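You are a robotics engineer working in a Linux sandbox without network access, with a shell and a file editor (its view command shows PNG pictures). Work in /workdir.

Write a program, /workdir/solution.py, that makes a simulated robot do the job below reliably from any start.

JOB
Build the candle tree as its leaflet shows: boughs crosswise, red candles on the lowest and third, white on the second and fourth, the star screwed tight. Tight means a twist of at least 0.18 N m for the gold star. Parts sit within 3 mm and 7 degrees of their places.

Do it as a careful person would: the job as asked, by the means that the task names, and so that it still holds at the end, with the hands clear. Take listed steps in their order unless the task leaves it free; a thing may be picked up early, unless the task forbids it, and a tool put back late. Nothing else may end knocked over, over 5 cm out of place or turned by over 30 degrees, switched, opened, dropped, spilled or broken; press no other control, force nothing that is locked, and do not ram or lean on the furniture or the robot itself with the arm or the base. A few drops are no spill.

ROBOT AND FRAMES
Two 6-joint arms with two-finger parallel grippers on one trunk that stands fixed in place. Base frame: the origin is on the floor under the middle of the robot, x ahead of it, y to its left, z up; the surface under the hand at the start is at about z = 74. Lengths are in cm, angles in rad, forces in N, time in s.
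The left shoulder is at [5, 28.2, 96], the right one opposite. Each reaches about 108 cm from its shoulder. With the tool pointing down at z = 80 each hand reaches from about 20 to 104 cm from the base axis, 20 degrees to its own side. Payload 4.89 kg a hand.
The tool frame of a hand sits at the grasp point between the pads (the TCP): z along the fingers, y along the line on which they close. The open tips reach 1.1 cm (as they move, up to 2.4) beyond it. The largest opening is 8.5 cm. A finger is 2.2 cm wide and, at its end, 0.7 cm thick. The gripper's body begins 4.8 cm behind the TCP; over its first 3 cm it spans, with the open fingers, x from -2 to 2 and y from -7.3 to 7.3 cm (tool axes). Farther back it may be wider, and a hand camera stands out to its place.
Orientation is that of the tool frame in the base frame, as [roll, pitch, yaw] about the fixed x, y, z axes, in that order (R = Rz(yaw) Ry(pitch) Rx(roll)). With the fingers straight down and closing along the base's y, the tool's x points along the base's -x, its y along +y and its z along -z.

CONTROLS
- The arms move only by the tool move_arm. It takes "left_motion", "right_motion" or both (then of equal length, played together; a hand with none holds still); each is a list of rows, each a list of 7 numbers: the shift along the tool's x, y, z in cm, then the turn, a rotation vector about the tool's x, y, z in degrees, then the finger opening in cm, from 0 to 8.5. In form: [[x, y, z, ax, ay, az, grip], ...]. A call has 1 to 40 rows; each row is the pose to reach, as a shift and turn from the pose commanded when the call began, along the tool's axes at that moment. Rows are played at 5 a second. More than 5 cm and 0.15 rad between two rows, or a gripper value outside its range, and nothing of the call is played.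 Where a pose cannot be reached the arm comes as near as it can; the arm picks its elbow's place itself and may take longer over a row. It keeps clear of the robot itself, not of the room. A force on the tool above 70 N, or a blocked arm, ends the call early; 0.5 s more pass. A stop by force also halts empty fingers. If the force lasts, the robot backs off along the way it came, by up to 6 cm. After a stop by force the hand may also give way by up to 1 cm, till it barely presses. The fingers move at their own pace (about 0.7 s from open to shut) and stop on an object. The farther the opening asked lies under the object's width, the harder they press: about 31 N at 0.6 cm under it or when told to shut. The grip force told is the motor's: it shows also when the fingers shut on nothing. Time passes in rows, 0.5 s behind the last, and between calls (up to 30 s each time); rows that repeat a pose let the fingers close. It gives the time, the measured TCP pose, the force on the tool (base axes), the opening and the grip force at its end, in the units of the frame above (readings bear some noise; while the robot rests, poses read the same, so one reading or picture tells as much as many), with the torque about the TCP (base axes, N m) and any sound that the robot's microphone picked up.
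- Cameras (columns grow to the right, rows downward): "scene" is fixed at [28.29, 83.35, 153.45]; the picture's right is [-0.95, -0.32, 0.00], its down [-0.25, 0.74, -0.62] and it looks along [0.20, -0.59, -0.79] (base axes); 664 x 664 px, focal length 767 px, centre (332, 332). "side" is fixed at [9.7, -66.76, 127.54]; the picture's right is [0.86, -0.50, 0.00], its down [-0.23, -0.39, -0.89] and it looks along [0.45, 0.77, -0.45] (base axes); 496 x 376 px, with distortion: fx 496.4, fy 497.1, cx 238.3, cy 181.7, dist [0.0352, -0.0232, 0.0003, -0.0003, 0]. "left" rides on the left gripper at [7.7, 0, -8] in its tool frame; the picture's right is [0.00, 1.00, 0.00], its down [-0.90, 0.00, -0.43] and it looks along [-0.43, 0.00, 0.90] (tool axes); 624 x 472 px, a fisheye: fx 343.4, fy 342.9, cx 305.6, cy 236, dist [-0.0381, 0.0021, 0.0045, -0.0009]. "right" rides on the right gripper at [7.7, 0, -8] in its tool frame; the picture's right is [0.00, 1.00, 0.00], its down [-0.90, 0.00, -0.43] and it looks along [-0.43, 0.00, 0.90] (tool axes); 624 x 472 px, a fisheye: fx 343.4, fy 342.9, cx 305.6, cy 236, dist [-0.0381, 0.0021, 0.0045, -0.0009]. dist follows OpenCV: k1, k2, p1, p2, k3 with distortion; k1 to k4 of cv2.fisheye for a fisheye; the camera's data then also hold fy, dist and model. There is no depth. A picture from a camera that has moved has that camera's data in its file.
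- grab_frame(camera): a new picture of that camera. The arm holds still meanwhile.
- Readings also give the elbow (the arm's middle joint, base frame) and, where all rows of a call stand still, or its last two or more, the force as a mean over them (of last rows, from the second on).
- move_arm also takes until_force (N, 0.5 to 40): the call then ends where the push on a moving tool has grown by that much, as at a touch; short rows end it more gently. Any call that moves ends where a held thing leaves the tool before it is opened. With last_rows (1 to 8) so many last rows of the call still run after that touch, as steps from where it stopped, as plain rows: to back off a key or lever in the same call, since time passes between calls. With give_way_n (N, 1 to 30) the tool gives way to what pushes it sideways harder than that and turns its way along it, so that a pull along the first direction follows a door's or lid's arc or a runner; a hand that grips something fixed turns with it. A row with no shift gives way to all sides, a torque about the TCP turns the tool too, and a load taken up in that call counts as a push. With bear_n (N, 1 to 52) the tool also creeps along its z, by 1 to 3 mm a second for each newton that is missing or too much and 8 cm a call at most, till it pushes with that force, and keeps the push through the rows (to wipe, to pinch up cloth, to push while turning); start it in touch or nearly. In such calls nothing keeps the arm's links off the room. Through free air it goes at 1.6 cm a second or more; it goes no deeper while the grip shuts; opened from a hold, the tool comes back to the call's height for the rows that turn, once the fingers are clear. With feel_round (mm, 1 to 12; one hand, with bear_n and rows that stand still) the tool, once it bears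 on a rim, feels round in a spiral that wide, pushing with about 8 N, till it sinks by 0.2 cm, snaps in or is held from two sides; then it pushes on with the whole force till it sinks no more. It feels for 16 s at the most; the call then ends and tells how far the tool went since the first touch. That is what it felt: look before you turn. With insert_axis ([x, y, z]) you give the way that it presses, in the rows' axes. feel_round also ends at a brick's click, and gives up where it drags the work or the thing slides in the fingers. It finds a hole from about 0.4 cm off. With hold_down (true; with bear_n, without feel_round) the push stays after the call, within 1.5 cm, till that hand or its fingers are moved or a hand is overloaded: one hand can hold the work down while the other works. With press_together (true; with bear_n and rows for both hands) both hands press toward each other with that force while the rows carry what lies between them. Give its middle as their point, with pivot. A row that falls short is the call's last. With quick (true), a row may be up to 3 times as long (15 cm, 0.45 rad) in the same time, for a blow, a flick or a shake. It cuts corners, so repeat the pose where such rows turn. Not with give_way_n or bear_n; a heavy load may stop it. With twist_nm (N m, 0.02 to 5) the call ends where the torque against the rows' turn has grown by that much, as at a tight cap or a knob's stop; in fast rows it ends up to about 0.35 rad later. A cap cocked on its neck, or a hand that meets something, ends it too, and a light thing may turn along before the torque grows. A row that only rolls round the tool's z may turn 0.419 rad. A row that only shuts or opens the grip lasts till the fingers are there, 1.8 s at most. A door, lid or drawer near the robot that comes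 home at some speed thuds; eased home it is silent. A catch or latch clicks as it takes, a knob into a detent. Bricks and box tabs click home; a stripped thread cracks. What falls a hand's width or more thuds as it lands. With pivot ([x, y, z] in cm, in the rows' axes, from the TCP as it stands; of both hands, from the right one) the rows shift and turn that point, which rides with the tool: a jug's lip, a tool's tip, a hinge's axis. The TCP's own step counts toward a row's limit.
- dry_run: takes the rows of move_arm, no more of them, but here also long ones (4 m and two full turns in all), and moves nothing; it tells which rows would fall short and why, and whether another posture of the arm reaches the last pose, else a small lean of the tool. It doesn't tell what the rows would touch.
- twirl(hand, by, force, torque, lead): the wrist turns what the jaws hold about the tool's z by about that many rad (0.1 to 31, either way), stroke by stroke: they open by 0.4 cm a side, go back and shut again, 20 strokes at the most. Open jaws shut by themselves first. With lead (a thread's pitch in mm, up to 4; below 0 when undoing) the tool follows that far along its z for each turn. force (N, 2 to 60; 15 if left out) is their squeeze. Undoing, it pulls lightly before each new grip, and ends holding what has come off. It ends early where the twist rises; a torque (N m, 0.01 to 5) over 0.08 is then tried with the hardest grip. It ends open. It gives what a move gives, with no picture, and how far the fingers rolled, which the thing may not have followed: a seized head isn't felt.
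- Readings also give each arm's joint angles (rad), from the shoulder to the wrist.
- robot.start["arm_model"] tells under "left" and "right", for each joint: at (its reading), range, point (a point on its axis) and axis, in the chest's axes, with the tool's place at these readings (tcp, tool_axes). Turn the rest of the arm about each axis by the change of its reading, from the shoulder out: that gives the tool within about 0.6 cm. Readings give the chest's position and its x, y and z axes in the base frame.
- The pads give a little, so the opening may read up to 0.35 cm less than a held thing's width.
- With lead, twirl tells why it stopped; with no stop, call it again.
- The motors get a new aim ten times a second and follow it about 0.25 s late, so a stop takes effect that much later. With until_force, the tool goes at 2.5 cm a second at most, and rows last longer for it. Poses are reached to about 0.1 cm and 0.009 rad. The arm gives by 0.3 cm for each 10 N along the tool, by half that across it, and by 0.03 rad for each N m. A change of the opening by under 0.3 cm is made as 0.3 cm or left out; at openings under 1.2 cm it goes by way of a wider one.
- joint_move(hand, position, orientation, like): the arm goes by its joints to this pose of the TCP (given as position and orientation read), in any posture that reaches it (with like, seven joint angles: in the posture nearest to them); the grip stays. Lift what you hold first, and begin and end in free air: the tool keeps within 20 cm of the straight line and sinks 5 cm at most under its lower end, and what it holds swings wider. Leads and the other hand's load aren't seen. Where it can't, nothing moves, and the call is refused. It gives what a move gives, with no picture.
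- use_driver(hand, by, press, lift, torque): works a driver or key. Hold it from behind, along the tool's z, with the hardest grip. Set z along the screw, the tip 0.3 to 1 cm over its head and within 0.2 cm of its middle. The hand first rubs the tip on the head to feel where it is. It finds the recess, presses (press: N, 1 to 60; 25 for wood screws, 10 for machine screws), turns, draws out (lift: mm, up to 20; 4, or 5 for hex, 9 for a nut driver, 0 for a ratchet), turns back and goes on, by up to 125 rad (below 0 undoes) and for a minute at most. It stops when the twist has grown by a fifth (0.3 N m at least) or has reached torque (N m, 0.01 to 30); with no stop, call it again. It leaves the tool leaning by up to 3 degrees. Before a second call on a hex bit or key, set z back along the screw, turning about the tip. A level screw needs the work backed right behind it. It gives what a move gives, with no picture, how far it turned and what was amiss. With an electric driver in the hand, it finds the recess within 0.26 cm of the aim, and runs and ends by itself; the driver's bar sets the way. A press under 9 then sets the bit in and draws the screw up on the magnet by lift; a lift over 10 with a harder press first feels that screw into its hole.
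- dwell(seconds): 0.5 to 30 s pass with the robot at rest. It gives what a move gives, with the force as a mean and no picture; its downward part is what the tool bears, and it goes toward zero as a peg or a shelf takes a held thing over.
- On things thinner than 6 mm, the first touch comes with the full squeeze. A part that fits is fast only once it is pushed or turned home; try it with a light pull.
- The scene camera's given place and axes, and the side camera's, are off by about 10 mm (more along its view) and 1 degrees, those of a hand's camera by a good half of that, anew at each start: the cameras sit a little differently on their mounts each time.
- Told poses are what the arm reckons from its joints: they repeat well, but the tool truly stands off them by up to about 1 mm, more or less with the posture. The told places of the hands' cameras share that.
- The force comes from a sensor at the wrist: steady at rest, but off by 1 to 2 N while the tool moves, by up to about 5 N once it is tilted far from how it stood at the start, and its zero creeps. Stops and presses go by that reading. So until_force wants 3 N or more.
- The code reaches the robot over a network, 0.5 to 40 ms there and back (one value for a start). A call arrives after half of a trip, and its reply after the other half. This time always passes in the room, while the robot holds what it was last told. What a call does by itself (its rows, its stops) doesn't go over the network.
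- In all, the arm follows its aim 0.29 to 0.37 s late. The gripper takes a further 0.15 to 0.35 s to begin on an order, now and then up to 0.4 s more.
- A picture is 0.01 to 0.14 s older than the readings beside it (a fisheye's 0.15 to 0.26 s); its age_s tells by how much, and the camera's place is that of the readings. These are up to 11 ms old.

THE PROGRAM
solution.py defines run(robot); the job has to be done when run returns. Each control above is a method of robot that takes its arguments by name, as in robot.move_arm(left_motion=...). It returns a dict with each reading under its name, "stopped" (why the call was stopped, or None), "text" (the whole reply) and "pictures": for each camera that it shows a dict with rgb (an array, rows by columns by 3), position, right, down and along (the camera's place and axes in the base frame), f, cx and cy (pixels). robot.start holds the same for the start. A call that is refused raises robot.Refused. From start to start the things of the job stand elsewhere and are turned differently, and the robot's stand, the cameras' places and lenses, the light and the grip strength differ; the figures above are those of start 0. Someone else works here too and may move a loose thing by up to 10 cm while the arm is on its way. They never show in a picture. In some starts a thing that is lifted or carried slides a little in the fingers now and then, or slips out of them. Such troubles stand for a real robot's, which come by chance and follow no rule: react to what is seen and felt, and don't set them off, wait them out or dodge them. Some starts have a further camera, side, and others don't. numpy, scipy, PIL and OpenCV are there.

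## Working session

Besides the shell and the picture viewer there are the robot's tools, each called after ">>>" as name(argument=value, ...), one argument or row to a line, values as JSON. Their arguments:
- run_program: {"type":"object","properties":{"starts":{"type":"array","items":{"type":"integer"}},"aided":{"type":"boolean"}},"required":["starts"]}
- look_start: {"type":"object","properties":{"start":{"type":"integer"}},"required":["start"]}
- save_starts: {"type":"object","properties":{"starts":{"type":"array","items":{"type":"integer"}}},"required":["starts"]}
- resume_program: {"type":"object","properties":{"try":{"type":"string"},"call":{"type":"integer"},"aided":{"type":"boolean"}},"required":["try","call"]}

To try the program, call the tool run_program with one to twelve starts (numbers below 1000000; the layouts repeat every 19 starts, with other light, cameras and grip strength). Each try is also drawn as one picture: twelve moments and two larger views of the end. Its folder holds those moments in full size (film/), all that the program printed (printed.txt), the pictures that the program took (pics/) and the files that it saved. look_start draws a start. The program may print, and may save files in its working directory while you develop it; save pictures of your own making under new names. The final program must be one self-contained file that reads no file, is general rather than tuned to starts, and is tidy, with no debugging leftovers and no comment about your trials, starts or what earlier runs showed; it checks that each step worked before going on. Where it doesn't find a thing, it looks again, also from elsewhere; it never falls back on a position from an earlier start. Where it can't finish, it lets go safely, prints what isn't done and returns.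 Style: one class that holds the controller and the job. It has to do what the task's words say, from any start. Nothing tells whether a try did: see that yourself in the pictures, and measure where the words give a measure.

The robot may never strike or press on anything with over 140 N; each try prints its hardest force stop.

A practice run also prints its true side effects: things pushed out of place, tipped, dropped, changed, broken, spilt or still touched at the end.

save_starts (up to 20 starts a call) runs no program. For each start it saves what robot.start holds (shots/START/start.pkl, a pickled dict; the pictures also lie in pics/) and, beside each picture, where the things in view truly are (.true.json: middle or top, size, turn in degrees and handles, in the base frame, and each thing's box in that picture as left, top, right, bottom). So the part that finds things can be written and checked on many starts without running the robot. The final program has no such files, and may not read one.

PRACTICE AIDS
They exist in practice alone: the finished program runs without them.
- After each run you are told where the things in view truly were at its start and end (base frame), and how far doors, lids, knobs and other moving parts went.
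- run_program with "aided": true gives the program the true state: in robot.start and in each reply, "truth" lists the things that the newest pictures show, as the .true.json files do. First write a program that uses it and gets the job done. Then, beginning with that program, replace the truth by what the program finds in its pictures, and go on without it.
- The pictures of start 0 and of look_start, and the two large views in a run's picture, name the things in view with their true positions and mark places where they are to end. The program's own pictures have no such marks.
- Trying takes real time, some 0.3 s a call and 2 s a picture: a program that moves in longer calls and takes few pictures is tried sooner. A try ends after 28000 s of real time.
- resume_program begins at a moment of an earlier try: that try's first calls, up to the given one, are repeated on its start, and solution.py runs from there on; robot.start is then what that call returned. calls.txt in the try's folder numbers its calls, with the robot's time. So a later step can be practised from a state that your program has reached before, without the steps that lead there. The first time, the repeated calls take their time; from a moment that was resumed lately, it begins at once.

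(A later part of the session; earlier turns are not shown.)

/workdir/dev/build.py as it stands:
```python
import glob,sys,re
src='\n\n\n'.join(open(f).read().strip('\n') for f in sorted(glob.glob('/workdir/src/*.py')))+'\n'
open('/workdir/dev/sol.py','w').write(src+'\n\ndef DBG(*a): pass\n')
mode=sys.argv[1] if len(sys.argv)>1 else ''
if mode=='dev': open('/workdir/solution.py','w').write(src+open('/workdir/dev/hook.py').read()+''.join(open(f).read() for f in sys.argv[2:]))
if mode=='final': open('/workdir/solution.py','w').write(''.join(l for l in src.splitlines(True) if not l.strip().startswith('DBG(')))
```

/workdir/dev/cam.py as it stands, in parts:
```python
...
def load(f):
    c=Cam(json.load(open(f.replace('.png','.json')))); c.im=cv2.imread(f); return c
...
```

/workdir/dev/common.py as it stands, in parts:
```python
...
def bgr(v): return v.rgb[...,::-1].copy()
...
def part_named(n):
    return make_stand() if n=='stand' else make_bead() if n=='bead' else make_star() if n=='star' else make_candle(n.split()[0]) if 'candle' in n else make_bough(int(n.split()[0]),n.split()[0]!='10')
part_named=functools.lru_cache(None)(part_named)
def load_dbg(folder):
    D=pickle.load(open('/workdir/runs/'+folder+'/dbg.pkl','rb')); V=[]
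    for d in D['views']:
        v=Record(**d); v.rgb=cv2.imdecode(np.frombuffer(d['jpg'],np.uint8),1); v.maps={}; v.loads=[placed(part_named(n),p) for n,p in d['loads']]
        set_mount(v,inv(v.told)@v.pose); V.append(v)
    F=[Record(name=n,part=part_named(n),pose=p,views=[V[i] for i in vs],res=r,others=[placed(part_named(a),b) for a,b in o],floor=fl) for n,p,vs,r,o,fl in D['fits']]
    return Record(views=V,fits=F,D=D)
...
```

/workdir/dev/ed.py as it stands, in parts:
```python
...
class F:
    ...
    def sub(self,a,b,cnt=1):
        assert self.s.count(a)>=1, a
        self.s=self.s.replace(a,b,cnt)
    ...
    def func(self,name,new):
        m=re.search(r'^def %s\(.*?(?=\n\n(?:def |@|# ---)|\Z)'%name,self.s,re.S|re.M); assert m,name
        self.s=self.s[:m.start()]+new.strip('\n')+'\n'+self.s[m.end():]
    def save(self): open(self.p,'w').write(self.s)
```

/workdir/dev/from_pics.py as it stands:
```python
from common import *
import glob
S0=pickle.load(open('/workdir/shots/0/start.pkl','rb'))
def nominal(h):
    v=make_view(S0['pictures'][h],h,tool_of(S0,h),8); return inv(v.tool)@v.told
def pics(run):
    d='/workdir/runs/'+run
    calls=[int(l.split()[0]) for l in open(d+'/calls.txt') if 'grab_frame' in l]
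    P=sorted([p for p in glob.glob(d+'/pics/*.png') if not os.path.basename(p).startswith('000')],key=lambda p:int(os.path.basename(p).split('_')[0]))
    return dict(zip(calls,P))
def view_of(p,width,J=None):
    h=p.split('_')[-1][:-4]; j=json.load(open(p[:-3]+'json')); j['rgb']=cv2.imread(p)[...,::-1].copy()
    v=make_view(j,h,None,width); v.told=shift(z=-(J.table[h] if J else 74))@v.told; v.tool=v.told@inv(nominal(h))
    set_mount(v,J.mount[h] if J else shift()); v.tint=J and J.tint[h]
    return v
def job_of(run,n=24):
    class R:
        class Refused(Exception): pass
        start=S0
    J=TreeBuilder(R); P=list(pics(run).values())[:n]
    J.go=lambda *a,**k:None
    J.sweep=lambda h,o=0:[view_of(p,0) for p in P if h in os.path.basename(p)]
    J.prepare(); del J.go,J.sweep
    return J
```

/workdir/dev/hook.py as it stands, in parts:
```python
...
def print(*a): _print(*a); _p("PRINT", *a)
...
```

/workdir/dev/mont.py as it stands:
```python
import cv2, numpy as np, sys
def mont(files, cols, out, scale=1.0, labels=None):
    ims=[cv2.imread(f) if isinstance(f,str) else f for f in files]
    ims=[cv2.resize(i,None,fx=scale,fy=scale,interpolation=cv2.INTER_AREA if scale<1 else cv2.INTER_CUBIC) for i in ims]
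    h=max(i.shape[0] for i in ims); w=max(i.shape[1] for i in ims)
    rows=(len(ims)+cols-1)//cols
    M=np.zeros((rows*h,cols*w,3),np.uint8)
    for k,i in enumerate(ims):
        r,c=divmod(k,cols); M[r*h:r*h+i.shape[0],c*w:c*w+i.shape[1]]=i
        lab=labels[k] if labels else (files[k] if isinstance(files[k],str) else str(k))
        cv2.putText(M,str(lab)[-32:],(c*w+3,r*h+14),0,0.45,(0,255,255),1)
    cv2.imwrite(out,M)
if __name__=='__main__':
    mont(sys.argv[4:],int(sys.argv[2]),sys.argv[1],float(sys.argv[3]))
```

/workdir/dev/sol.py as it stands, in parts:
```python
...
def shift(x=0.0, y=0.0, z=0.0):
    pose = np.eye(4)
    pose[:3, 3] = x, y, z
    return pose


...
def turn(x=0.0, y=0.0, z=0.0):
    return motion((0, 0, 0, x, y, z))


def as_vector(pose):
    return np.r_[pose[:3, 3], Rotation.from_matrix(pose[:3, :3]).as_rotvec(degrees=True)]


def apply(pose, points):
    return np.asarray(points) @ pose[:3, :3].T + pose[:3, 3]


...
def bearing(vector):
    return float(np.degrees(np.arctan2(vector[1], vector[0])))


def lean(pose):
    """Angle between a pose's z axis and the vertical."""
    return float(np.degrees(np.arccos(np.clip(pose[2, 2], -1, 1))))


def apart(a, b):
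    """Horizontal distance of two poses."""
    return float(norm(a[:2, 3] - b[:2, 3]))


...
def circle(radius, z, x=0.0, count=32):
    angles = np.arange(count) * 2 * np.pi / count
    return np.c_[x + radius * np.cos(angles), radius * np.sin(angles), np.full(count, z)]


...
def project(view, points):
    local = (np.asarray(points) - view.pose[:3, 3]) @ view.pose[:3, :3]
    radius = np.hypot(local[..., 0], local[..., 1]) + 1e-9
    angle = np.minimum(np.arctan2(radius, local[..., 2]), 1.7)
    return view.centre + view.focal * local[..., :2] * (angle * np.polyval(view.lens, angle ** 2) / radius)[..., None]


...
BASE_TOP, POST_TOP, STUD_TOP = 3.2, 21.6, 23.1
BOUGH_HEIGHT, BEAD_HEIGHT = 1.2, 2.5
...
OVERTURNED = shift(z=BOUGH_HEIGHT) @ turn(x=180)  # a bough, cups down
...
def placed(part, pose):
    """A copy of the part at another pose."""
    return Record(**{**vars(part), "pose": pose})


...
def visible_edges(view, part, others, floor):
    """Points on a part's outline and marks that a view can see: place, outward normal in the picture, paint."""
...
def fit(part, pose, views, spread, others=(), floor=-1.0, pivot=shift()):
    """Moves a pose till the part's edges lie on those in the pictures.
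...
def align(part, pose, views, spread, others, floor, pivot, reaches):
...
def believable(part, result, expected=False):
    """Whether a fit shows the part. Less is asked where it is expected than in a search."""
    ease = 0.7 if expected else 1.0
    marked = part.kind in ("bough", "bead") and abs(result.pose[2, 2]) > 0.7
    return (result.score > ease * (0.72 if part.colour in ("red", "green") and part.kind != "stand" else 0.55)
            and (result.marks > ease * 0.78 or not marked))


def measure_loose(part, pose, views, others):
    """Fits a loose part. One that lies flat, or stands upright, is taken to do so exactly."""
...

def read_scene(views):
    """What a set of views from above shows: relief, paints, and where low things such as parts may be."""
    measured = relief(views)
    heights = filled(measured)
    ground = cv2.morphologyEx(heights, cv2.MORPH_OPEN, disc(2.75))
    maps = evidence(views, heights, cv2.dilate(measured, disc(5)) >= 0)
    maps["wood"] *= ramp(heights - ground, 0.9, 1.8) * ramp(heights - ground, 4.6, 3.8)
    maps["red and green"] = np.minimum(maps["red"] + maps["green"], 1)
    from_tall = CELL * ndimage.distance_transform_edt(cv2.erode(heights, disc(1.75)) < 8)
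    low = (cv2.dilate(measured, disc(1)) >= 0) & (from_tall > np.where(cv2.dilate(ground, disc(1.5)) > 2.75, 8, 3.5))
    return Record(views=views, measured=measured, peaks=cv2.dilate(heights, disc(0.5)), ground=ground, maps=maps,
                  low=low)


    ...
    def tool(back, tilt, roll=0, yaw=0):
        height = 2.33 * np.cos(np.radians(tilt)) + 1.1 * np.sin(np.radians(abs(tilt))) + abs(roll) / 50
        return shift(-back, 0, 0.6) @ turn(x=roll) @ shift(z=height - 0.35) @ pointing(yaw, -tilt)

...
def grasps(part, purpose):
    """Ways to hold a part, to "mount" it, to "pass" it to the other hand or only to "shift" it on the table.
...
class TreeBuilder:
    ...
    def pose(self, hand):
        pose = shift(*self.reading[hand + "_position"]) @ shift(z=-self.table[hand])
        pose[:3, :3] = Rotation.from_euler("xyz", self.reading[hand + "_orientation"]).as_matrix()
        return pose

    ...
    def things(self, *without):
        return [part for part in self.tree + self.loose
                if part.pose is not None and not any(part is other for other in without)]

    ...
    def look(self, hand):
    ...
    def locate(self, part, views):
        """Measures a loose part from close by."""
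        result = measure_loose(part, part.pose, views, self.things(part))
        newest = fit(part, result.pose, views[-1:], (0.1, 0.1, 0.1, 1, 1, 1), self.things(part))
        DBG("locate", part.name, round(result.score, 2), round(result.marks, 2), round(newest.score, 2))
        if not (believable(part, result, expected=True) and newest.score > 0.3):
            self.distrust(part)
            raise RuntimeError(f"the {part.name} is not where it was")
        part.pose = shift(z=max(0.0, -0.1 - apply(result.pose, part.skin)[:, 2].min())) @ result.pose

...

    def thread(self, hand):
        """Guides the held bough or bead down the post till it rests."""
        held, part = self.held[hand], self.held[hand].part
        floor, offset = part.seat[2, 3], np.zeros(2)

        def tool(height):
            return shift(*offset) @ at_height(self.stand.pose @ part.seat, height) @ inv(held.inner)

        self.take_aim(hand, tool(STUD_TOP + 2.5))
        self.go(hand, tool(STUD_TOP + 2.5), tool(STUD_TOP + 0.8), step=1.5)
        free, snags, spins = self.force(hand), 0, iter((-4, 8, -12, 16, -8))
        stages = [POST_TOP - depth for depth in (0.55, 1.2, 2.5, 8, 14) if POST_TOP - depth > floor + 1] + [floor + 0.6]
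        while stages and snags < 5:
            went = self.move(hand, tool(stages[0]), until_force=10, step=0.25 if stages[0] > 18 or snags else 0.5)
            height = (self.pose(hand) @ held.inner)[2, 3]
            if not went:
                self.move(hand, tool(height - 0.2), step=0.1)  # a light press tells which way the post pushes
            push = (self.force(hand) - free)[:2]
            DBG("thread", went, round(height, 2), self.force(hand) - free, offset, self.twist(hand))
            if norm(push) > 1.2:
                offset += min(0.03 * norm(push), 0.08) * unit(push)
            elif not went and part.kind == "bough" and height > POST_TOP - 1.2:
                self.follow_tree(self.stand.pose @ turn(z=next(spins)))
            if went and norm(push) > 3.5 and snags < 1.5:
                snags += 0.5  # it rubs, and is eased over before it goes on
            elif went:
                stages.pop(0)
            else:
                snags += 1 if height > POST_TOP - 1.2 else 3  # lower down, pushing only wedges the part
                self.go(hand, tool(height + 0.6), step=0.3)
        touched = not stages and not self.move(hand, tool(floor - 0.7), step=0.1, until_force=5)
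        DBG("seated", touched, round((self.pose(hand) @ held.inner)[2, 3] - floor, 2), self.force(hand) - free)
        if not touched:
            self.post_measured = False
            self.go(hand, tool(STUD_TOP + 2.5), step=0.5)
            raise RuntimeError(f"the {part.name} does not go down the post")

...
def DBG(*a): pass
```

```bash
cd /workdir/dev && cat ed.py && cat > e.py <<'E'
from ed import *
f=F('6_job')
f.sub('''        """Measures a loose part from close by."""
        result = measure_loose(part, part.pose, views, self.things(part))
        newest = fit(part, result.pose, views[-1:], (0.1, 0.1, 0.1, 1, 1, 1), self.things(part))
        DBG("locate", part.name, round(result.score, 2), round(result.marks, 2), round(newest.score, 2))
        if not (believable(part, result, expected=True) and newest.score > 0.3):
''','''        """Measures a loose part from close by."""
        others = self.things(part)
        result = measure_loose(part, part.pose, views, others)
        DBG("locate", part.name, round(result.score, 2), round(result.marks, 2))
        if not (believable(part, result, expected=True) and still_there(part, result.pose, views[-1], others)):
''')
f.sub('''    def thread(self, hand):
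''','''    def level(self, hand):
        """Whether the held bough is still level. If it misses the post, it swivels with too little force to feel."""
        held, view = self.held[hand], self.look(hand)
        result = fit(held.part, view.tool @ held.inner, [view], (0.3, 0.05, 1, 0.2, 10, 0.2), self.things())
        DBG("level", held.part.name, round(lean(result.pose), 1), round(result.score, 2))
        return result.score > 0.4 and lean(result.pose) < 10

    def thread(self, hand):
''')
f.save()
f=F('4_fit')
f.sub('''def read_scene(views):
''','''def still_there(part, pose, view, others):
    """Whether one picture shows a part at this pose. A bough's long edges also fit anywhere along its line."""
    slides = np.arange(1.5, 10, 1.5) if part.kind == "bough" else np.array([])
    here, *elsewhere = (fit(part, pose @ shift(x), [view], (0.1, 0.1, 0.1, 1, 1, 1), others)
                        for x in (0, *slides, *-slides))
    return here.score > 0.3 and not any(apart(there.pose, pose) > 0.6 for there in elsewhere
                                        if there.score + there.marks > here.score + here.marks + 0.2)


def read_scene(views):
''')
f.save()
E
python e.py && cd .. && python dev/build.py none && cd dev && cat > t89.py <<'E'
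from common import *
import glob,re,multiprocessing as mp
cv2.setNumThreads(1)
def one(d):
    out=[]
    L=open(d+'/log.txt').read().splitlines(); D=load_dbg(d.split('/')[-1]); prev=None; looks=[]
    for i,l in enumerate(L):
        w=l.split()
        if w and w[0]=='look': last=int(w[1])
        if l.startswith('locate') and 'bough' in l:
            v=D.views[last]; p=part_named(' '.join(w[1:4])); c={}
            for rest in (shift(),OVERTURNED):
                for purpose in ('mount','shift','pass'):
                    for g in grasps(placed(p,rest),purpose):
                        q=shift(z=-4)@v.tool@inv(g.tool); z=apply(q,p.skin)[:,2]
                        if abs(z.min())<0.35 and abs(z.max()-1.2)<0.35: c[tuple(q.round(1).ravel())]=q
            if not c or float(w[-1])<0.3: continue
            r=max((measure_loose(p,q,[D.views[last-1],v],[]) for q in c.values()),key=lambda r:r.score+r.marks)
            t=time.process_time()
            row=[still_there(p,r.pose,D.views[last-1],[])]+[still_there(p,r.pose@shift(s),v,[]) for s in (0,-8.2,-5.3,-2.2,-1.2,1.2,2.2,3.7,6.7)]
            out.append((d[-11:],last,p.name,(time.process_time()-t)/10,row))
    return out
if __name__=='__main__':
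    with mp.Pool(2,maxtasksperchild=1) as P: R=sum(P.map(one,sorted(glob.glob('/workdir/runs/05[13]_*')+glob.glob('/workdir/runs/046_*')),1),[])
    A=np.array([r[-1] for r in R]); print(len(A),A.mean(0).round(2),np.mean([r[3] for r in R]))
    for r in R:
        if not all(r[-1][:2]): print(r)
E
time OMP_NUM_THREADS=1 python t89.py
```

```text
import re
class F:
    def __init__(self,p): self.p='/workdir/src/'+p.replace('.py','')+'.py'; self.s=open(self.p).read()
    def sub(self,a,b,cnt=1):
        assert self.s.count(a)>=1, a
        self.s=self.s.replace(a,b,cnt)
    def method(self,name,new):
        m=re.search(r'    def %s\(.*?(?=\n    def |\n    # ----|\n\ndef run)'%name,self.s,re.S); assert m,name
        self.s=self.s[:m.start()]+(new.strip('\n')+'\n' if new else '')+self.s[m.end()+(0 if new else 1):]
    def func(self,name,new):
        m=re.search(r'^def %s\(.*?(?=\n\n(?:def |@|# ---)|\Z)'%name,self.s,re.S|re.M); assert m,name
        self.s=self.s[:m.start()]+new.strip('\n')+'\n'+self.s[m.end():]
    def save(self): open(self.p,'w').write(self.s)
213 [1.   1.   0.   0.   0.   0.46 0.58 0.   0.   0.  ] 0.3735079508985916
real	7m48.251s
user	14m31.210s
sys	0m3.170s
```

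```bash
cd /workdir/dev && cat > e.py <<'E'
from ed import *
f=F('4_fit')
f.func('still_there','''
def still_there(part, pose, view, others):
    """Whether one picture shows a part at this pose. A bough's long edges also fit anywhere along its line."""
    slides = sorted(np.arange(-9, 10, 1.5), key=abs) if part.kind == "bough" else [0]
    fits = [fit(part, pose @ shift(x), [view], (0.1, 0.1, 0.1, 1, 1, 1), others) for x in slides]
    best = max(fits, key=lambda result: result.score + result.marks + 0.2 * (result is fits[0]))
    DBG("there", round(best.score, 2), round(best.marks, 2), round(apart(best.pose, pose), 2))
    return best.score > 0.3 and apart(best.pose, pose) < 0.6
''')
f.save()
f=F('6_job')
f.sub('''            elif went:
                stages.pop(0)
''','''            elif went:
                if part.kind == "bough" and stages[0] == POST_TOP - BOUGH_HEIGHT and not self.level(hand):
                    break
                stages.pop(0)
''')
f.sub('''        stages = [POST_TOP - depth for depth in (0.55, 1.2, 2.5, 8, 14) if POST_TOP - depth > floor + 1] + [floor + 0.6]
''','''        depths = (0.55, BOUGH_HEIGHT, 2.5, 8, 14)
        stages = [POST_TOP - depth for depth in depths if POST_TOP - depth > floor + 1] + [floor + 0.6]
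''')
f.save()
E
python e.py && cd .. && grep -n "BOUGH_HEIGHT.*=" src/3_parts.py | head -2; python dev/build.py none && cd dev && cat > t90.py <<'E'
from from_pics import *
import sol
J=job_of('054_start104'); sol.DBG=lambda *a: a[0] in ('there','level') and print(*a)
b=J.boughs[2]; print(b.pose[:3,3], bearing(b.pose[:,0]))
P=pics('054_start104'); V=[view_of(P[c],4.6,J) for c in (334,338)]
r=measure_loose(b,b.pose,V,[]); print(r.score,r.marks,r.pose[:3,3])
print([still_there(b,r.pose,v,[]) for v in V])
g=[g for g in grasps(b,'mount') if abs(180-lean(g.tool)-10)<1][0]; b.pose=None
for sl in (0,-5.5):
  J.held['left']=Record(part=b,inner=inv(g.tool)@shift(sl),width=3)
  for p in sorted(glob.glob('/workdir/runs/055_start104/pics/*left.png')):
    v=view_of(p,3.0,J); v.loads=[placed(b,v.tool@J.held['left'].inner)]; J.look=lambda h:v
    print(sl,J.level('left'))
E
time OMP_NUM_THREADS=1 python t90.py
```

```text
7:BOUGH_HEIGHT, BEAD_HEIGHT = 1.2, 2.5
9:OVERTURNED = shift(z=BOUGH_HEIGHT) @ turn(x=180)  # a bough, cups down
[48.99 36.97  0.  ] 168.49519340535966
0.5903674992596257 0.6538028198384782 [49.03 36.99  0.  ]
there 0.99 1.0 0.0
there 0.9 0.99 5.44
[True, False]
level 18 cm bough 0.3 0.38
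0 False
level 18 cm bough 5.4 0.34
0 False
level 18 cm bough 10.6 0.33
0 False
level 18 cm bough 15.3 0.34
0 False
level 18 cm bough 11.3 0.29
0 False
level 18 cm bough 0.5 0.88
-5.5 True
level 18 cm bough 5.2 0.93
-5.5 True
level 18 cm bough 13.2 0.93
-5.5 False
level 18 cm bough 18.8 0.9
-5.5 False
level 18 cm bough 24.8 0.84
-5.5 False
real	0m30.201s
user	0m32.424s
sys	0m0.380s
```

```bash
cd /workdir && cat > dev/x_weak.py <<'E'


_still = still_there
_weak = [True]
def still_there(part, pose, view, others):
    ok = _still(part, pose, view, others)
    if not ok and _weak[0] and fit(part, pose, [view], (0.1, 0.1, 0.1, 1, 1, 1), others).score > 0.3:
        _weak[0] = False
        print("(dev: first check overridden)")
        return True
    return ok
E
python dev/build.py dev dev/x_weak.py && tail -30 dev/hook.py | cut -c1-160
```

```text
    elif tag == "tree":
        job, r = a; t = _true(job, middle(placed(job.stand, r.pose)), "stand")
        _p("  tree", (r.pose - job.stand.pose)[:2, 3], r.score, "true", t and t[0][:2])
    elif tag == "stock":
        job, scene = a
        _p("stock", [p.name for p in job.missing()], f"cpu {time.process_time() - _L.t0:.0f}")
        for p in job.things(): _p("    ", p.name, middle(p), round(lean(p.pose)), _true(job, middle(p)))
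        f = lambda H: np.where((H < 0)[..., None], 90, cv2.applyColorMap(np.uint8(np.sqrt(np.clip(H, 0, 30) / 30) * 255), cv2.COLORMAP_TURBO))
        cv2.imwrite(f"map{len(_L.views)}.png", np.vstack([f(scene.measured), f(job.maps()[..., 0])]))
    elif tag == "post":
        job, = a; t = _true(job, middle(job.stand), "stand"); _p("post", job.stand.pose[:2, 3], bearing(job.stand.pose[:, 0]), t and (t[0], round(wrap(bearing(j
    elif tag == "closed":
        job, hand, part = a; _p("closed", part.name, _true(job, middle(part)), job.force(hand), job.reading[hand + "_finger_force"])
    elif tag == "held":
        job, hand, d, res = a; _p("held", d, res.score, "true", _true(job, middle(placed(job.held[hand].part, res.pose))))
    elif tag == "planted":
        job, hand = a[:2]; _p("planted", *a[2:], [t["tilt"] for t in job.reading.get("truth", []) if "bough" in t["name"]])
    elif tag == "added":
        job, part = a; pickle.dump({k: _plain(v) for k, v in vars(job).items() if k not in ("robot", "reading", "setbacks", "boughs", "candles")}, open(f"snap{l
    else: _p(tag, *a)
_run, _print = run, print
def print(*a): _print(*a); _p("PRINT", *a)
def run(robot):
    try: _run(_Counted(robot))
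    except Exception: print(traceback.format_exc()[-1500:])
    import resource; _p("MEM", resource.getrusage(0).ru_maxrss // 1024)
    open("log.txt", "w").write("\n".join(_L.out) + "\n")
    V = [_pack(v) for v in _L.views]
    j = _L.job
    pickle.dump(dict(views=V, fits=_L.fits, relief=j.relief.astype(np.float16), clutter=j.clutter.astype(np.float16), tree=[(p.name, p.pose) for p in j.tree], l
```

>>> run_program(
  starts=[104,97],
)

```text
start 104: the program ran to its end; ended at 1219 s after 757 calls; force stops 0; side effects: none; picture: runs/056_start104/film.png
truly, at the start (base frame, cm): red tree stand middle [61.2, 23.1, 85.5], turned 152.0 degrees; longest green bough middle [55.6, 44.9, 74.6], turned 2.0 degrees; red candle middle [59.4, -3.1, 77.3], turned 63.0 degrees; red candle middle [61.3, -9.2, 77.3], turned 63.0 degrees; wooden bead middle [44.3, 2.0, 75.2], turned -176.0 degrees; long green bough middle [63.0, 56.1, 74.6], turned 3.0 degrees; white candle middle [55.3, -11.1, 77.3], turned 63.0 degrees; white candle middle [57.2, -17.2, 77.3], turned 63.0 degrees; wooden bead middle [48.5, 12.5, 75.2], turned -58.0 degrees; middle green bough middle [49.0, 37.0, 74.6], turned -11.0 degrees; red candle middle [53.2, -15.1, 77.3], turned 63.0 degrees; red candle middle [63.4, -5.1, 77.3], turned 63.0 degrees; wooden bead middle [51.5, -27.0, 75.2], turned -158.0 degrees; short green bough middle [57.1, 50.7, 74.6], turned -1.0 degrees; white candle middle [57.3, -7.1, 77.3], turned 63.0 degrees; white candle middle [59.3, -13.2, 77.3], turned 63.0 degrees
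truly, at the end (base frame, cm): red tree stand middle [61.2, 23.1, 85.5], turned 152.0 degrees; longest green bough middle [61.1, 23.1, 77.8], turned -29.0 degrees; red candle middle [54.7, 26.7, 87.6], turned 79.0 degrees; red candle middle [51.1, 28.5, 80.2], turned -163.0 degrees; wooden bead middle [61.1, 23.1, 90.7], turned -77.0 degrees; long green bough middle [61.2, 23.1, 81.5], turned -119.0 degrees; white candle middle [63.9, 27.8, 91.3], turned -55.0 degrees; white candle middle [56.6, 14.8, 83.9], turned 63.0 degrees; wooden bead middle [61.2, 23.1, 83.3], turned -48.0 degrees; middle green bough middle [61.2, 23.1, 85.2], turned -29.0 degrees; red candle middle [67.6, 19.6, 87.6], turned 50.0 degrees; red candle middle [71.1, 17.7, 80.2], turned 80.0 degrees; wooden bead middle [61.1, 23.1, 94.4], turned -87.0 degrees; short green bough middle [61.2, 23.1, 88.9], turned -120.0 degrees; white candle middle [65.7, 31.3, 83.9], turned 49.0 degrees; white candle middle [58.5, 18.4, 91.3], turned 96.0 degrees
The candle tree is built and its star is tight.

start 97: the program ran to its end; ended at 1345 s after 838 calls; force stops 0; side effects: none; picture: runs/056_start97/film.png
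truly, at the start (base frame, cm): red tree stand middle [46.0, 18.0, 85.5], turned -168.0 degrees; longest green bough middle [45.4, 46.8, 74.6], turned 9.0 degrees; red candle middle [58.4, -5.8, 77.3], turned 82.0 degrees; red candle middle [62.2, -10.9, 77.3], turned 82.0 degrees; wooden bead middle [56.9, 1.2, 75.2], turned 28.0 degrees; long green bough middle [47.9, 54.8, 74.6], turned -2.0 degrees; white candle middle [57.1, -14.7, 77.3], turned 82.0 degrees; white candle middle [61.0, -19.8, 77.3], turned 82.0 degrees; wooden bead middle [45.8, 5.5, 75.2], turned 53.0 degrees; middle green bough middle [50.6, 39.0, 74.6], turned -3.0 degrees; red candle middle [56.5, -19.1, 77.3], turned 82.0 degrees; red candle middle [62.9, -6.4, 77.3], turned 82.0 degrees; wooden bead middle [51.0, -28.8, 75.2], turned -136.0 degrees; short green bough middle [46.1, 31.8, 74.6], turned 175.0 degrees; white candle middle [57.8, -10.2, 77.3], turned 82.0 degrees; white candle middle [61.6, -15.3, 77.3], turned 82.0 degrees
truly, at the end (base frame, cm): red tree stand middle [45.9, 18.0, 85.5], turned -168.0 degrees; longest green bough middle [45.9, 18.0, 77.8], turned -168.0 degrees; red candle middle [57.0, 20.4, 80.2], turned 60.0 degrees; red candle middle [53.1, 19.5, 87.6], turned 42.0 degrees; wooden bead middle [45.9, 18.0, 90.7], turned 172.0 degrees; long green bough middle [45.9, 18.0, 81.5], turned -78.0 degrees; white candle middle [44.8, 23.3, 91.3], turned -42.0 degrees; white candle middle [47.9, 8.8, 83.9], turned 7.0 degrees; wooden bead middle [45.9, 18.0, 79.6], turned 125.0 degrees; middle green bough middle [45.9, 18.0, 85.2], turned 11.0 degrees; red candle middle [34.8, 15.5, 80.2], turned 1.0 degrees; red candle middle [38.7, 16.5, 87.6], turned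 13.0 degrees; wooden bead middle [45.9, 17.9, 94.4], turned -162.0 degrees; short green bough middle [45.9, 18.0, 88.9], turned -79.0 degrees; white candle middle [47.0, 12.7, 91.3], turned 179.0 degrees; white candle middle [44.0, 27.2, 83.9], turned 105.0 degrees
Trying again: the 10 cm bough does not go down the post.
The candle tree is built and its star is tight.
```

```bash
cd /workdir && grep -h "^level" runs/056_*/log.txt; grep -h "^there" runs/056_*/log.txt | awk '{print $4}' | sort -n | tail -4 | tr '\n' ' '; grep -v "^ *mv" runs/056_start97/log.txt | grep -A62 -m1 "^plan 10 cm" | cut -c1-190
```

```text
level 26 cm bough 0.20 0.95
level 22 cm bough 0.10 0.90
level 18 cm bough 1.30 1.00
level 14 cm bough 0.40 0.91
level 10 cm bough 0.10 0.87
level 26 cm bough 0.10 0.97
level 22 cm bough 0.20 0.85
level 18 cm bough 0.30 0.96
level 14 cm bough 4.40 0.96
level 10 cm bough 0.70 0.91
0.06 0.06 0.07 0.07 plan 10 cm bough 16 ('left', 1.39, [array([  60.79,   29.14,    2.58,    0.  ,   -0.  , -152.79]), array([45.94, 18.07, 20.58,  0.  , -0.  , 12.38])])
    look 128
locate 10 cm bough 0.98 0.94
there 0.98 0.94 0.00
    look 129
locate 10 cm bough 0.94 0.95
there 0.90 0.95 0.02
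closed 10 cm bough None [ 0.1  0.2 -0.8] 35.50
    look 130
    look 131
held [-0.26  0.09  0.41  0.01 -6.78 -0.14] 0.80 true None
  tree [0.14 0.02] 0.84 true None
thread True 21.15 [-5.7 -1.4  2.3] [0. 0.] -0.04
thread True 21.10 [-5.3 -1.3  2.8] [-0.08 -0.02] -0.02
thread True 21.04 [-4.4 -1.   1.4] [-0.16 -0.04] -0.03
thread True 21.01 [-1.5  0.  -0.1] [-0.23 -0.06] -0.01
thread False 20.90 [-1.8  0.2  2.6] [-0.28 -0.06] -0.10
thread False 20.89 [3.2 1.  4.4] [-0.33 -0.05] -0.09
thread False 20.95 [-4.7 -2.   3.7] [-0.26 -0.03] -0.05
thread False 20.88 [-2.  -2.2  3.1] [-0.33 -0.06] 0.02
seated False 3.54 [-1.7  0.3  0.2]
PRINT Trying again: the 10 cm bough does not go down the post.
    look 132
  tree [-0.09  0.  ] 0.87 true None
    look 133
    look 134
    look 135
  tree [0.02 0.01] 0.78 true None
post [45.94 18.03] -167.16 None
plan 10 cm bough 32 ('left', 0.33, [array([ 53.89,  38.41,   3.76,  -8.71, -29.34, -31.97]), array([ 43.4 ,  17.45,  20.82,   3.36, -29.87,  12.55])])
    look 136
locate 10 cm bough 0.96 0.98
there 0.96 0.97 0.01
    look 137
locate 10 cm bough 0.88 0.89
there 0.90 0.86 0.01
closed 10 cm bough None [-1.2  0.8 -0.3] 36.00
    look 138
    look 139
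held [ 0.02  0.06  0.11  0.1   0.11 -0.32] 0.87 true None
  tree [0.04 0.05] 0.79 true None
thread True 21.08 [0.7 0.6 0. ] [0. 0.] -0.11
thread True 20.38 [-1.9  0.  -0.2] [0. 0.] -0.08
    look 140
level 10 cm bough 0.70 0.91
thread True 19.20 [ 1.6 -0.3  0.7] [-0.06  0.  ] -0.21
thread True 18.62 [-0.6  0.2 -1. ] [-0.01 -0.01] -0.13
seated True 0.07 [-0.9  0.4 -0.5]
    look 141
sits 10 cm bough [ 0.   -0.03  0.04 -0.01  0.12 -0.27] 0.96 0.94
ADDED 10 cm bough None stand None t 1044 cpu 78
plan bead 72 ('right', 0.64, [array([ 50.94, -28.7 ,   2.85,  -0.  ,   0.  ,  73.65]), array([ 45.98,  18.08,  22.05,   0.  ,   0.  , -62.16])])
    look 142
locate bead 0.73 1.00
there 0.73 1.00 0.00
    look 143
locate bead 0.77 1.00
there 0.81 1.00 0.01
closed bead None [0.3 0.6 0.6] 35.90
    look 144
    look 145
held [ 0.03  0.07 -0.03 -0.02 -0.06 -0.  ] 0.87 true None
  tree [-0.12  0.  ] 0.82 true None
```

```bash
cd /workdir/dev && grep -n "^def " common.py | cut -c1-150; cat > t91.py <<'E'
from common import *
D=load_dbg('056_start97'); ims=[]
for n in (130,131):
    v=D.views[n]; p=v.loads[0]
    grip=inv(p.pose)@v.tool; pivot=shift(*apply(grip,(0,0,1.5)))@turn(z=bearing(grip[:,1])-90)
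    q=placed(p,p.pose); q.marks=p.marks+p.creases
    for reaches in ((8, 6, 4, 3, 3), (40, 30, 20, 14, 9, 6, 4, 3), (3, 3, 3)):
        r=align(q,p.pose,[v],(0.2,.05,.25,.2,3,.2),[],-1,pivot,reaches); print(n,reaches[0],as_vector(inv(p.pose)@r.pose),round(r.score,2),round(r.marks,2))
    r=fit(q,p.pose,[v],(0.2,.05,.25,.2,3,.2),[],pivot=pivot)
    im=cv2.resize(v.rgb[...,::-1].copy(),None,fx=3,fy=3,interpolation=cv2.INTER_CUBIC)
    for pose,c in ((p.pose,(255,255,0)),(r.pose,(0,0,255))):
        pts,_,_=visible_edges(v,placed(q,pose),[],-1)
        for u in project(v,apply(pose,pts)): cv2.circle(im,tuple(int(x) for x in u*3+1),2,c,-1)
    ims.append(im[3*150:3*460,3*190:3*410])
cv2.imwrite('/tmp/m.png',np.hstack(ims))
E
python t91.py
```

```text
6:def tool_of(read,h):
8:def old_mount(m):
10:def load_log(folder,mounts=None):
18:def survey(s):
21:def bgr(v): return v.rgb[...,::-1].copy()
22:def prep(V):
29:def draw(v,part,pose,others=(),floor=-1,size=None,im=None,col=(255,0,255),out=400):
37:def part_named(n):
40:def load_dbg(folder):
47:def truth_of(v,name):
51:def job_from(snap,start=0):
130 8 [ 0.06  0.1   0.   -0.01  0.39 -0.12] 0.82 0.85
130 40 [-0.26  0.1   0.41  0.01 -7.07 -0.13] 0.75 0.82
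130 3 [ 0.09  0.03 -0.12 -0.    0.28  0.03] 0.51 0.67
131 8 [-0.18  0.1   0.21  0.   -2.33  0.01] 0.77 0.87
131 40 [-0.26  0.09  0.41  0.01 -6.65 -0.11] 0.8 0.83
131 3 [ 0.13  0.05 -0.14  0.01 -1.16 -0.06] 0.58 0.66
```

View /tmp/m.png

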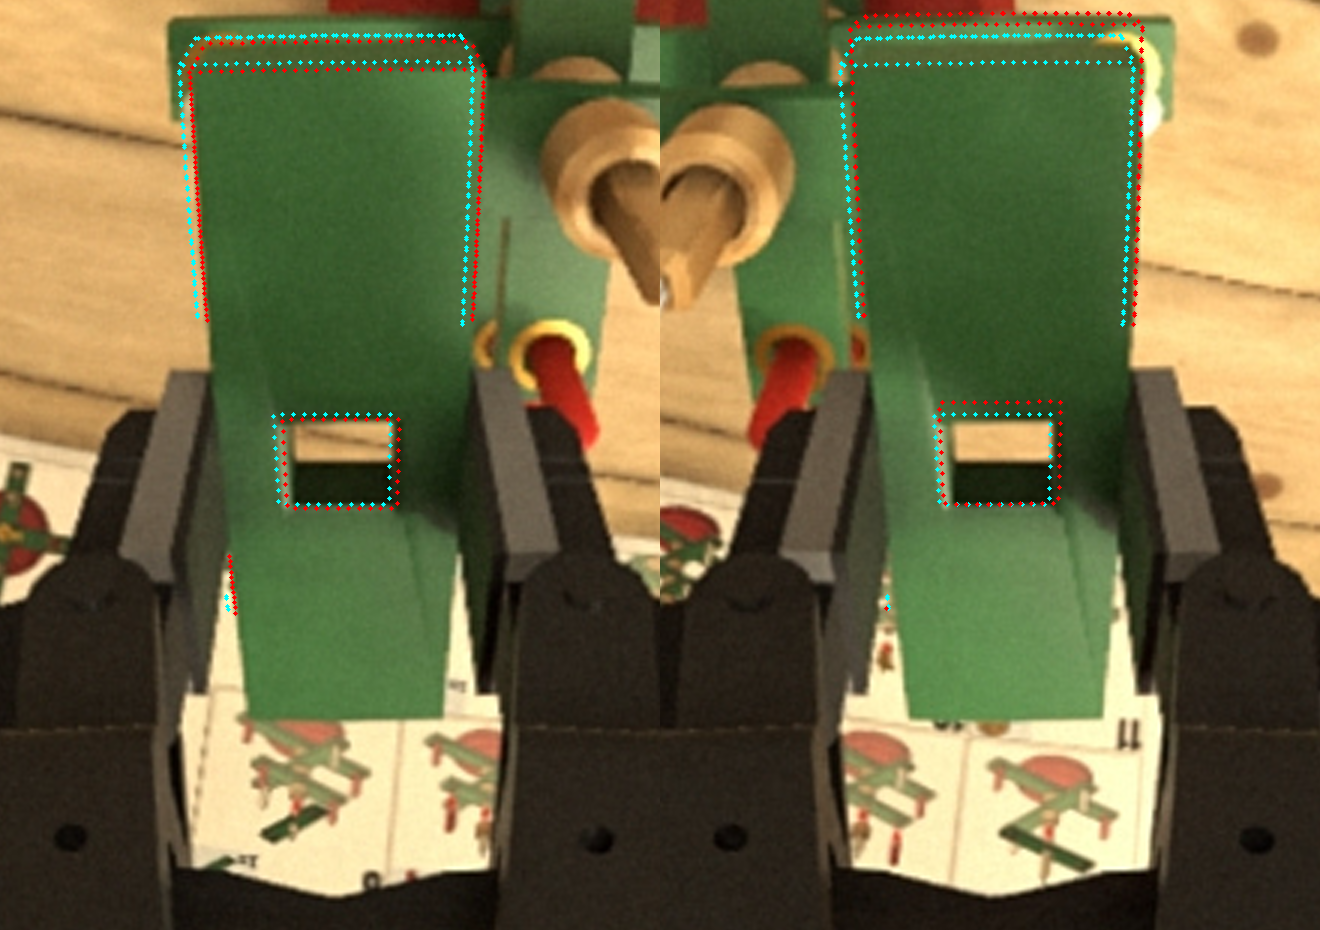

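```bash
cd /workdir && sed -n '/^def finger_boxes/,/^def set_mount/p' src/1_geometry.py; sed -n '/^def visible_edges/,/^def find_edges/p' src/4_fit.py | head -50; grep -n "\.free" src/*.py | cut -c1-170; cd dev; cat > t92.py <<'E'
from common import *
D=load_dbg('056_start97'); ims=[]
sel=[131,139,145]+[next(i for i,v in enumerate(D.views) if v.loads and v.loads[0].kind=='candle')]+[137,len(D.views)-1]
for n in sel:
    v=D.views[n]; im=bgr(v)
    cs,_=cv2.findContours(np.uint8(v.free==255),cv2.RETR_LIST,cv2.CHAIN_APPROX_NONE); cv2.drawContours(im,cs,-1,(255,0,255),1); ims.append(im[230:,100:520])
cv2.imwrite('/tmp/m.png',np.vstack([np.hstack(ims[:3]),np.hstack(ims[3:])]))
E
python t92.py
```

```text
def finger_boxes(width):
    """The moving parts of a gripper at this opening, as (low, high) corners in the tool frame."""
    half = width / 2
    tip = np.sqrt(5.7 ** 2 - (half - 0.6) ** 2) - 3.3
    rows = ((1.1, half, half + 0.7, tip - 0.65, tip), (1.1, half, half + 1.3, tip - 3.75, tip - 0.65),
            (1.4, half, half + 2.9, tip - 6.2, tip - 3.7), (2.0, 0.0, 6.3 + width / 8.5, -8.3, tip - 6.0))
    return [box for x, y0, y1, z0, z1 in rows
            for box in (((-x, y0, z0), (x, y1, z1)), ((-x, -y1, z0), (x, -y0, z1)))]


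# ---------------------------------------------------------------- pictures

def make_view(picture, hand, tool, width):
    """A hand camera's picture with its geometry; `pose` is corrected once the mount is known."""
    left, _, right = np.linalg.svd(np.array([picture["right"], picture["down"], picture["along"]], float).T)
    told = shift(*picture["position"])
    told[:3, :3] = left @ right
    return Record(hand=hand, tool=tool, width=width, told=told, pose=told, maps={}, loads=[],
                  rgb=np.asarray(picture["rgb"], np.uint8),
                  focal=np.array([picture["f"], picture.get("fy", picture["f"])]),
                  centre=np.array([picture["cx"], picture["cy"]]), lens=np.r_[picture["dist"][3::-1], 1.0])


def project(view, points):
    local = (np.asarray(points) - view.pose[:3, 3]) @ view.pose[:3, :3]
    radius = np.hypot(local[..., 0], local[..., 1]) + 1e-9
    angle = np.minimum(np.arctan2(radius, local[..., 2]), 1.7)
    return view.centre + view.focal * local[..., :2] * (angle * np.polyval(view.lens, angle ** 2) / radius)[..., None]


def rays(view, pixels):
    """Directions of pixels in the camera's own frame."""
    flat = (np.asarray(pixels) - view.centre) / view.focal
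    angle = radius = norm(flat, axis=-1, keepdims=True) + 1e-9
    for _ in range(6):
        angle = radius / np.polyval(view.lens, angle ** 2)
    return np.concatenate([flat / radius * np.sin(angle), np.cos(angle)], -1)


def sample(image, pixels):
    """Image values at a list or a grid of pixel positions; zero outside."""
    pixels = np.asarray(pixels, np.float32)
    if pixels.ndim == 2:
        return cv2.remap(image, pixels[None], None, cv2.INTER_LINEAR)[0]
    return cv2.remap(image, pixels, None, cv2.INTER_LINEAR)


def set_mount(view, mount):
def visible_edges(view, part, others, floor):
    """Points on a part's outline and marks that a view can see: place, outward normal in the picture, paint."""
    pose = part.pose
    eye = apply(inv(pose), view.pose[:3, 3])
    loops = [(mark, "mark") for mark in part.marks]
    for item in part.pieces:
        sight = unit(item.points - eye)
        ahead = unit(sight.mean(0))
        flat = sight @ np.linalg.svd(ahead[None])[2][1:].T / np.maximum(sight @ ahead, 0.02)[:, None]
        loops.append((item.points[cv2.convexHull(flat.astype(np.float32), returnPoints=False)[:, 0]], item.colour))
    points, tangents, inner, colours = [], [], [], []
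    for loop, colour in loops:
        places, ways = along_loop(loop, eye, 3.5 / view.focal[0])
        points.append(places)
        tangents.append(ways)
        inner.append(unit(loop.mean(0) - places))
        colours += [colour] * len(places)
    points, tangents, inner, colours = np.vstack(points), np.vstack(tangents), np.vstack(inner), np.array(colours)
    world = apply(pose, points)
    pixels = project(view, world)
    normals = unit(project(view, apply(pose, points + 0.01 * tangents)) - pixels)[:, ::-1] * (1, -1)
    normals *= -np.sign((normals * (project(view, apply(pose, points + 0.01 * inner)) - pixels)).sum(1))[:, None]
    keep = (sample(view.free, pixels) == 255) & (world[:, 2] > floor)
    near = 1 - 0.15 / norm(points - eye, axis=1)
    for other in [part] + others:
        local, local_eye = apply(inv(other.pose), world), apply(inv(other.pose), view.pose[:3, 3])
        sight = unit(local - local_eye)
        for item in other.pieces:
            toward = item.centre - local_eye
            close = keep & (toward @ toward - (sight @ toward) ** 2 < (item.radius + 0.2) ** 2)
            if close.any():
                enter = crossing(item.planes + (0, 0, 0, 0.01 if other is part else -0.1), local_eye, local[close])
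                keep[close] = (enter > near[close]) & ~(np.isfinite(enter) & (colours[close] == item.colour))
    return points[keep], normals[keep], colours[keep]


def find_edges(view, pixels, normals, colours, reach):
src/1_geometry.py:158:    view.free = np.zeros(view.rgb.shape[:2], np.uint8)
src/1_geometry.py:159:    cv2.circle(view.free, tuple(int(c) for c in view.centre), int(view.focal[0]), 255, -1)
src/1_geometry.py:160:    view.free[:3] = view.free[-3:] = view.free[:, :3] = view.free[:, -3:] = 0
src/1_geometry.py:163:        cv2.fillConvexPoly(view.free, cv2.convexHull(outline.astype(np.int32)), 0)
src/1_geometry.py:180:    return pixels, (sample(view.free, pixels) == 255) & np.concatenate(steep)
src/1_geometry.py:194:        bright = (view.free > 0) & (light > np.median(light[view.free > 0]) - 0.2)
src/4_fit.py:69:    keep = (sample(view.free, pixels) == 255) & (world[:, 2] > floor)
src/4_fit.py:214:    seeing = [view for view in views if sample(view.free, project(view, [point]))[0] == 255]
```

View /tmp/m.png

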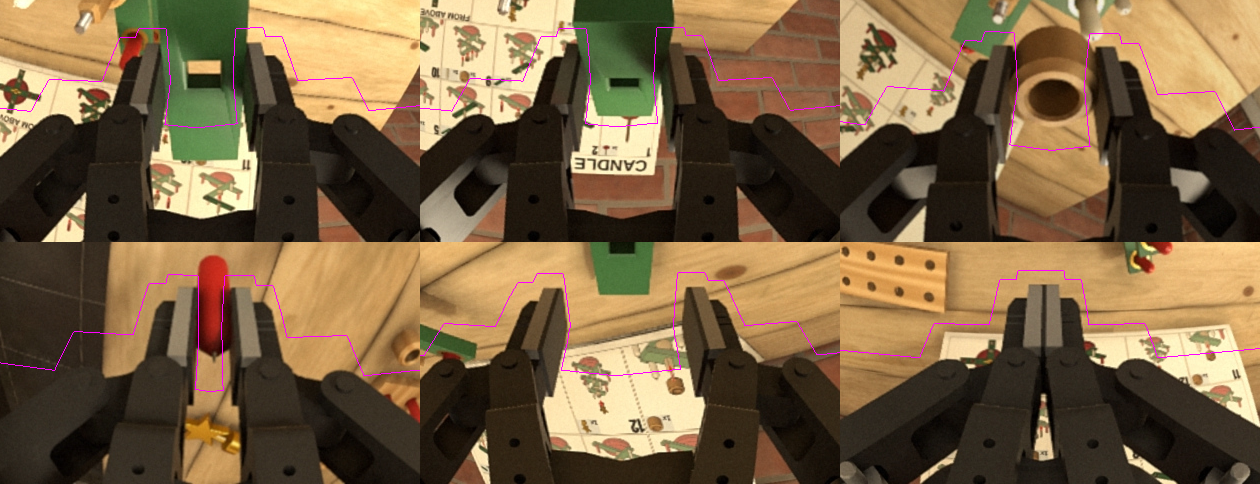

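```bash
cd /workdir && sed -n 154,166p src/1_geometry.py; grep -n "finger_boxes" src/*.py | cut -c1-120
```

```text
def set_mount(view, mount):
    """Corrects the camera's pose and marks the pixels that the gripper leaves free."""
    view.pose = view.told @ mount
    view.free = np.zeros(view.rgb.shape[:2], np.uint8)
    cv2.circle(view.free, tuple(int(c) for c in view.centre), int(view.focal[0]), 255, -1)
    view.free[:3] = view.free[-3:] = view.free[:, :3] = view.free[:, -3:] = 0
    for low, high in finger_boxes(view.width):
        outline = project(view, apply(view.tool, box_points(np.add(low, -0.15), np.add(high, 0.15), 1.0)))
        cv2.fillConvexPoly(view.free, cv2.convexHull(outline.astype(np.int32)), 0)


def grid(step, z=0.0, area=AREA):
src/1_geometry.py:108:def finger_boxes(width):
src/1_geometry.py:161:    for low, high in finger_boxes(view.width):
src/5_plan.py:84:    boxes = finger_boxes(width)
```

```bash
cd /workdir/dev && cat > t93.py <<'E'
from common import *
import glob,re,multiprocessing as mp
cv2.setNumThreads(1)
def one(d):
    out=[]
    L=open(d+'/log.txt').read().splitlines(); D=load_dbg(d.split('/')[-1])
    for i,l in enumerate(L):
        w=l.split()
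        if w and w[0]=='look': last=int(w[1])
        if l.startswith('held'):
          for n in (last-1,last):
            v=D.views[n]
            if not v.loads: continue
            p=v.loads[0]
            grip=inv(p.pose)@v.tool; pivot=shift(*apply(grip,(0,0,1.5)))@turn(z=bearing(grip[:,1])-90)
            q=placed(p,p.pose); q.marks=p.marks+p.creases
            r=fit(q,p.pose,[v],(0.2 if p.kind=='bough' else .05,.05,.25,.2,dict(bead=1,star=.8).get(p.kind,3),.2),[],pivot=pivot)
            out.append((d[-11:],n,p.name,p.kind,round(180-lean(grip)),np.r_[as_vector(inv(p.pose)@r.pose),r.score]))
    return out
if __name__=='__main__':
    with mp.Pool(2,maxtasksperchild=1) as P: R=sum(P.map(one,sorted(glob.glob('/workdir/runs/05[136]_*')+glob.glob('/workdir/runs/046_*')),1),[])
    pickle.dump(R,open(sys.argv[1],'wb'))
    for k in ('bough','bead','candle','star'):
        A=np.array([r[-1] for r in R if r[3]==k]); print(k,len(A),'med',np.median(A,0),'90%',np.percentile(abs(A),90,0),'98%',np.percentile(abs(A),98,0))
E
OMP_NUM_THREADS=1 python t93.py /tmp/a.pkl; cat > e.py <<'E'
from ed import *
f=F('1_geometry')
f.sub('''(2.0, 0.0, 6.3 + width / 8.5, -8.3, tip - 6.0))''','''(2.0, half / 2, 6.3 + width / 8.5, -8.3, tip - 6.0),
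            (2.0, 0.0, half / 2, -8.3, -4.6))''')
f.save()
E
python e.py; python build.py none; OMP_NUM_THREADS=1 python t93.py /tmp/b.pkl; python - <<'E'
import pickle,numpy as np
np.set_printoptions(precision=2,suppress=True)
A,B=[pickle.load(open(f'/tmp/{c}.pkl','rb')) for c in 'ab']
for a,b in zip(A,B):
    d=abs(a[-1]-b[-1])
    if d[:3].max()>0.12 or d[4]>1.5: print(a[:3],a[4],a[-1][[0,2,4,6]],b[-1][[0,2,4,6]])
E
```

```text
bough 330 med [ 0.02  0.05  0.04  0.01 -0.12 -0.1   0.92] 90% [0.08 0.09 0.13 0.06 0.66 0.27 0.97] 98% [0.12 0.12 0.25 0.09 3.06 0.36 0.98]
bead 310 med [0.01 0.03 0.04 0.   0.06 0.   0.89] 90% [0.02 0.05 0.1  0.01 0.41 0.   0.96] 98% [0.04 0.08 0.14 0.02 0.68 0.   0.99]
candle 496 med [-0.01  0.03  0.05  0.02  0.17  0.    0.92] 90% [0.05 0.07 0.12 0.05 0.67 0.   0.97] 98% [0.07 0.08 0.17 0.07 0.98 0.   0.99]
star 93 med [-0.02  0.    0.03 -0.    0.03 -0.    0.84] 90% [0.06 0.07 0.21 0.43 0.13 0.01 0.91] 98% [0.12 0.12 0.7  0.83 0.4  0.02 0.94]
bough 330 med [ 0.02  0.05  0.03  0.01 -0.07 -0.1   0.91] 90% [0.08 0.09 0.11 0.06 0.46 0.28 0.96] 98% [0.12 0.12 0.25 0.09 3.06 0.39 0.97]
bead 310 med [0.01 0.03 0.04 0.   0.06 0.   0.89] 90% [0.02 0.05 0.1  0.01 0.41 0.   0.96] 98% [0.04 0.08 0.14 0.02 0.68 0.   0.99]
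candle 496 med [-0.01  0.03  0.05  0.02  0.17  0.    0.92] 90% [0.05 0.07 0.12 0.05 0.67 0.   0.97] 98% [0.07 0.08 0.17 0.07 0.98 0.   0.99]
star 93 med [-0.02  0.    0.03 -0.    0.04 -0.    0.85] 90% [0.06 0.07 0.22 0.41 0.37 0.01 0.91] 98% [0.11 0.12 0.7  0.75 0.66 0.02 0.94]
('051_start80', 148, 'star') 0 [-0.05  0.23  0.04  0.81] [-0.04  0.1   0.05  0.82]
('051_start83', 153, 'star') 0 [-0.03  0.14  0.02  0.72] [-0.03  0.01  0.02  0.69]
('053_start90', 150, 'star') 0 [-0.01  0.12  0.02  0.84] [-0.02 -0.04  0.02  0.82]
('053_start95', 146, 'star') 0 [-0.12 -0.14  0.1   0.86] [-0.11 -0.01  0.11  0.86]
('053_start95', 147, 'star') 0 [-0.07 -0.16  0.06  0.81] [-0.07  0.    0.06  0.81]
('56_start104', 76, '18 cm bough') 10 [ 0.05  0.19 -1.32  0.97] [ 0.03  0.05 -0.29  0.91]
```

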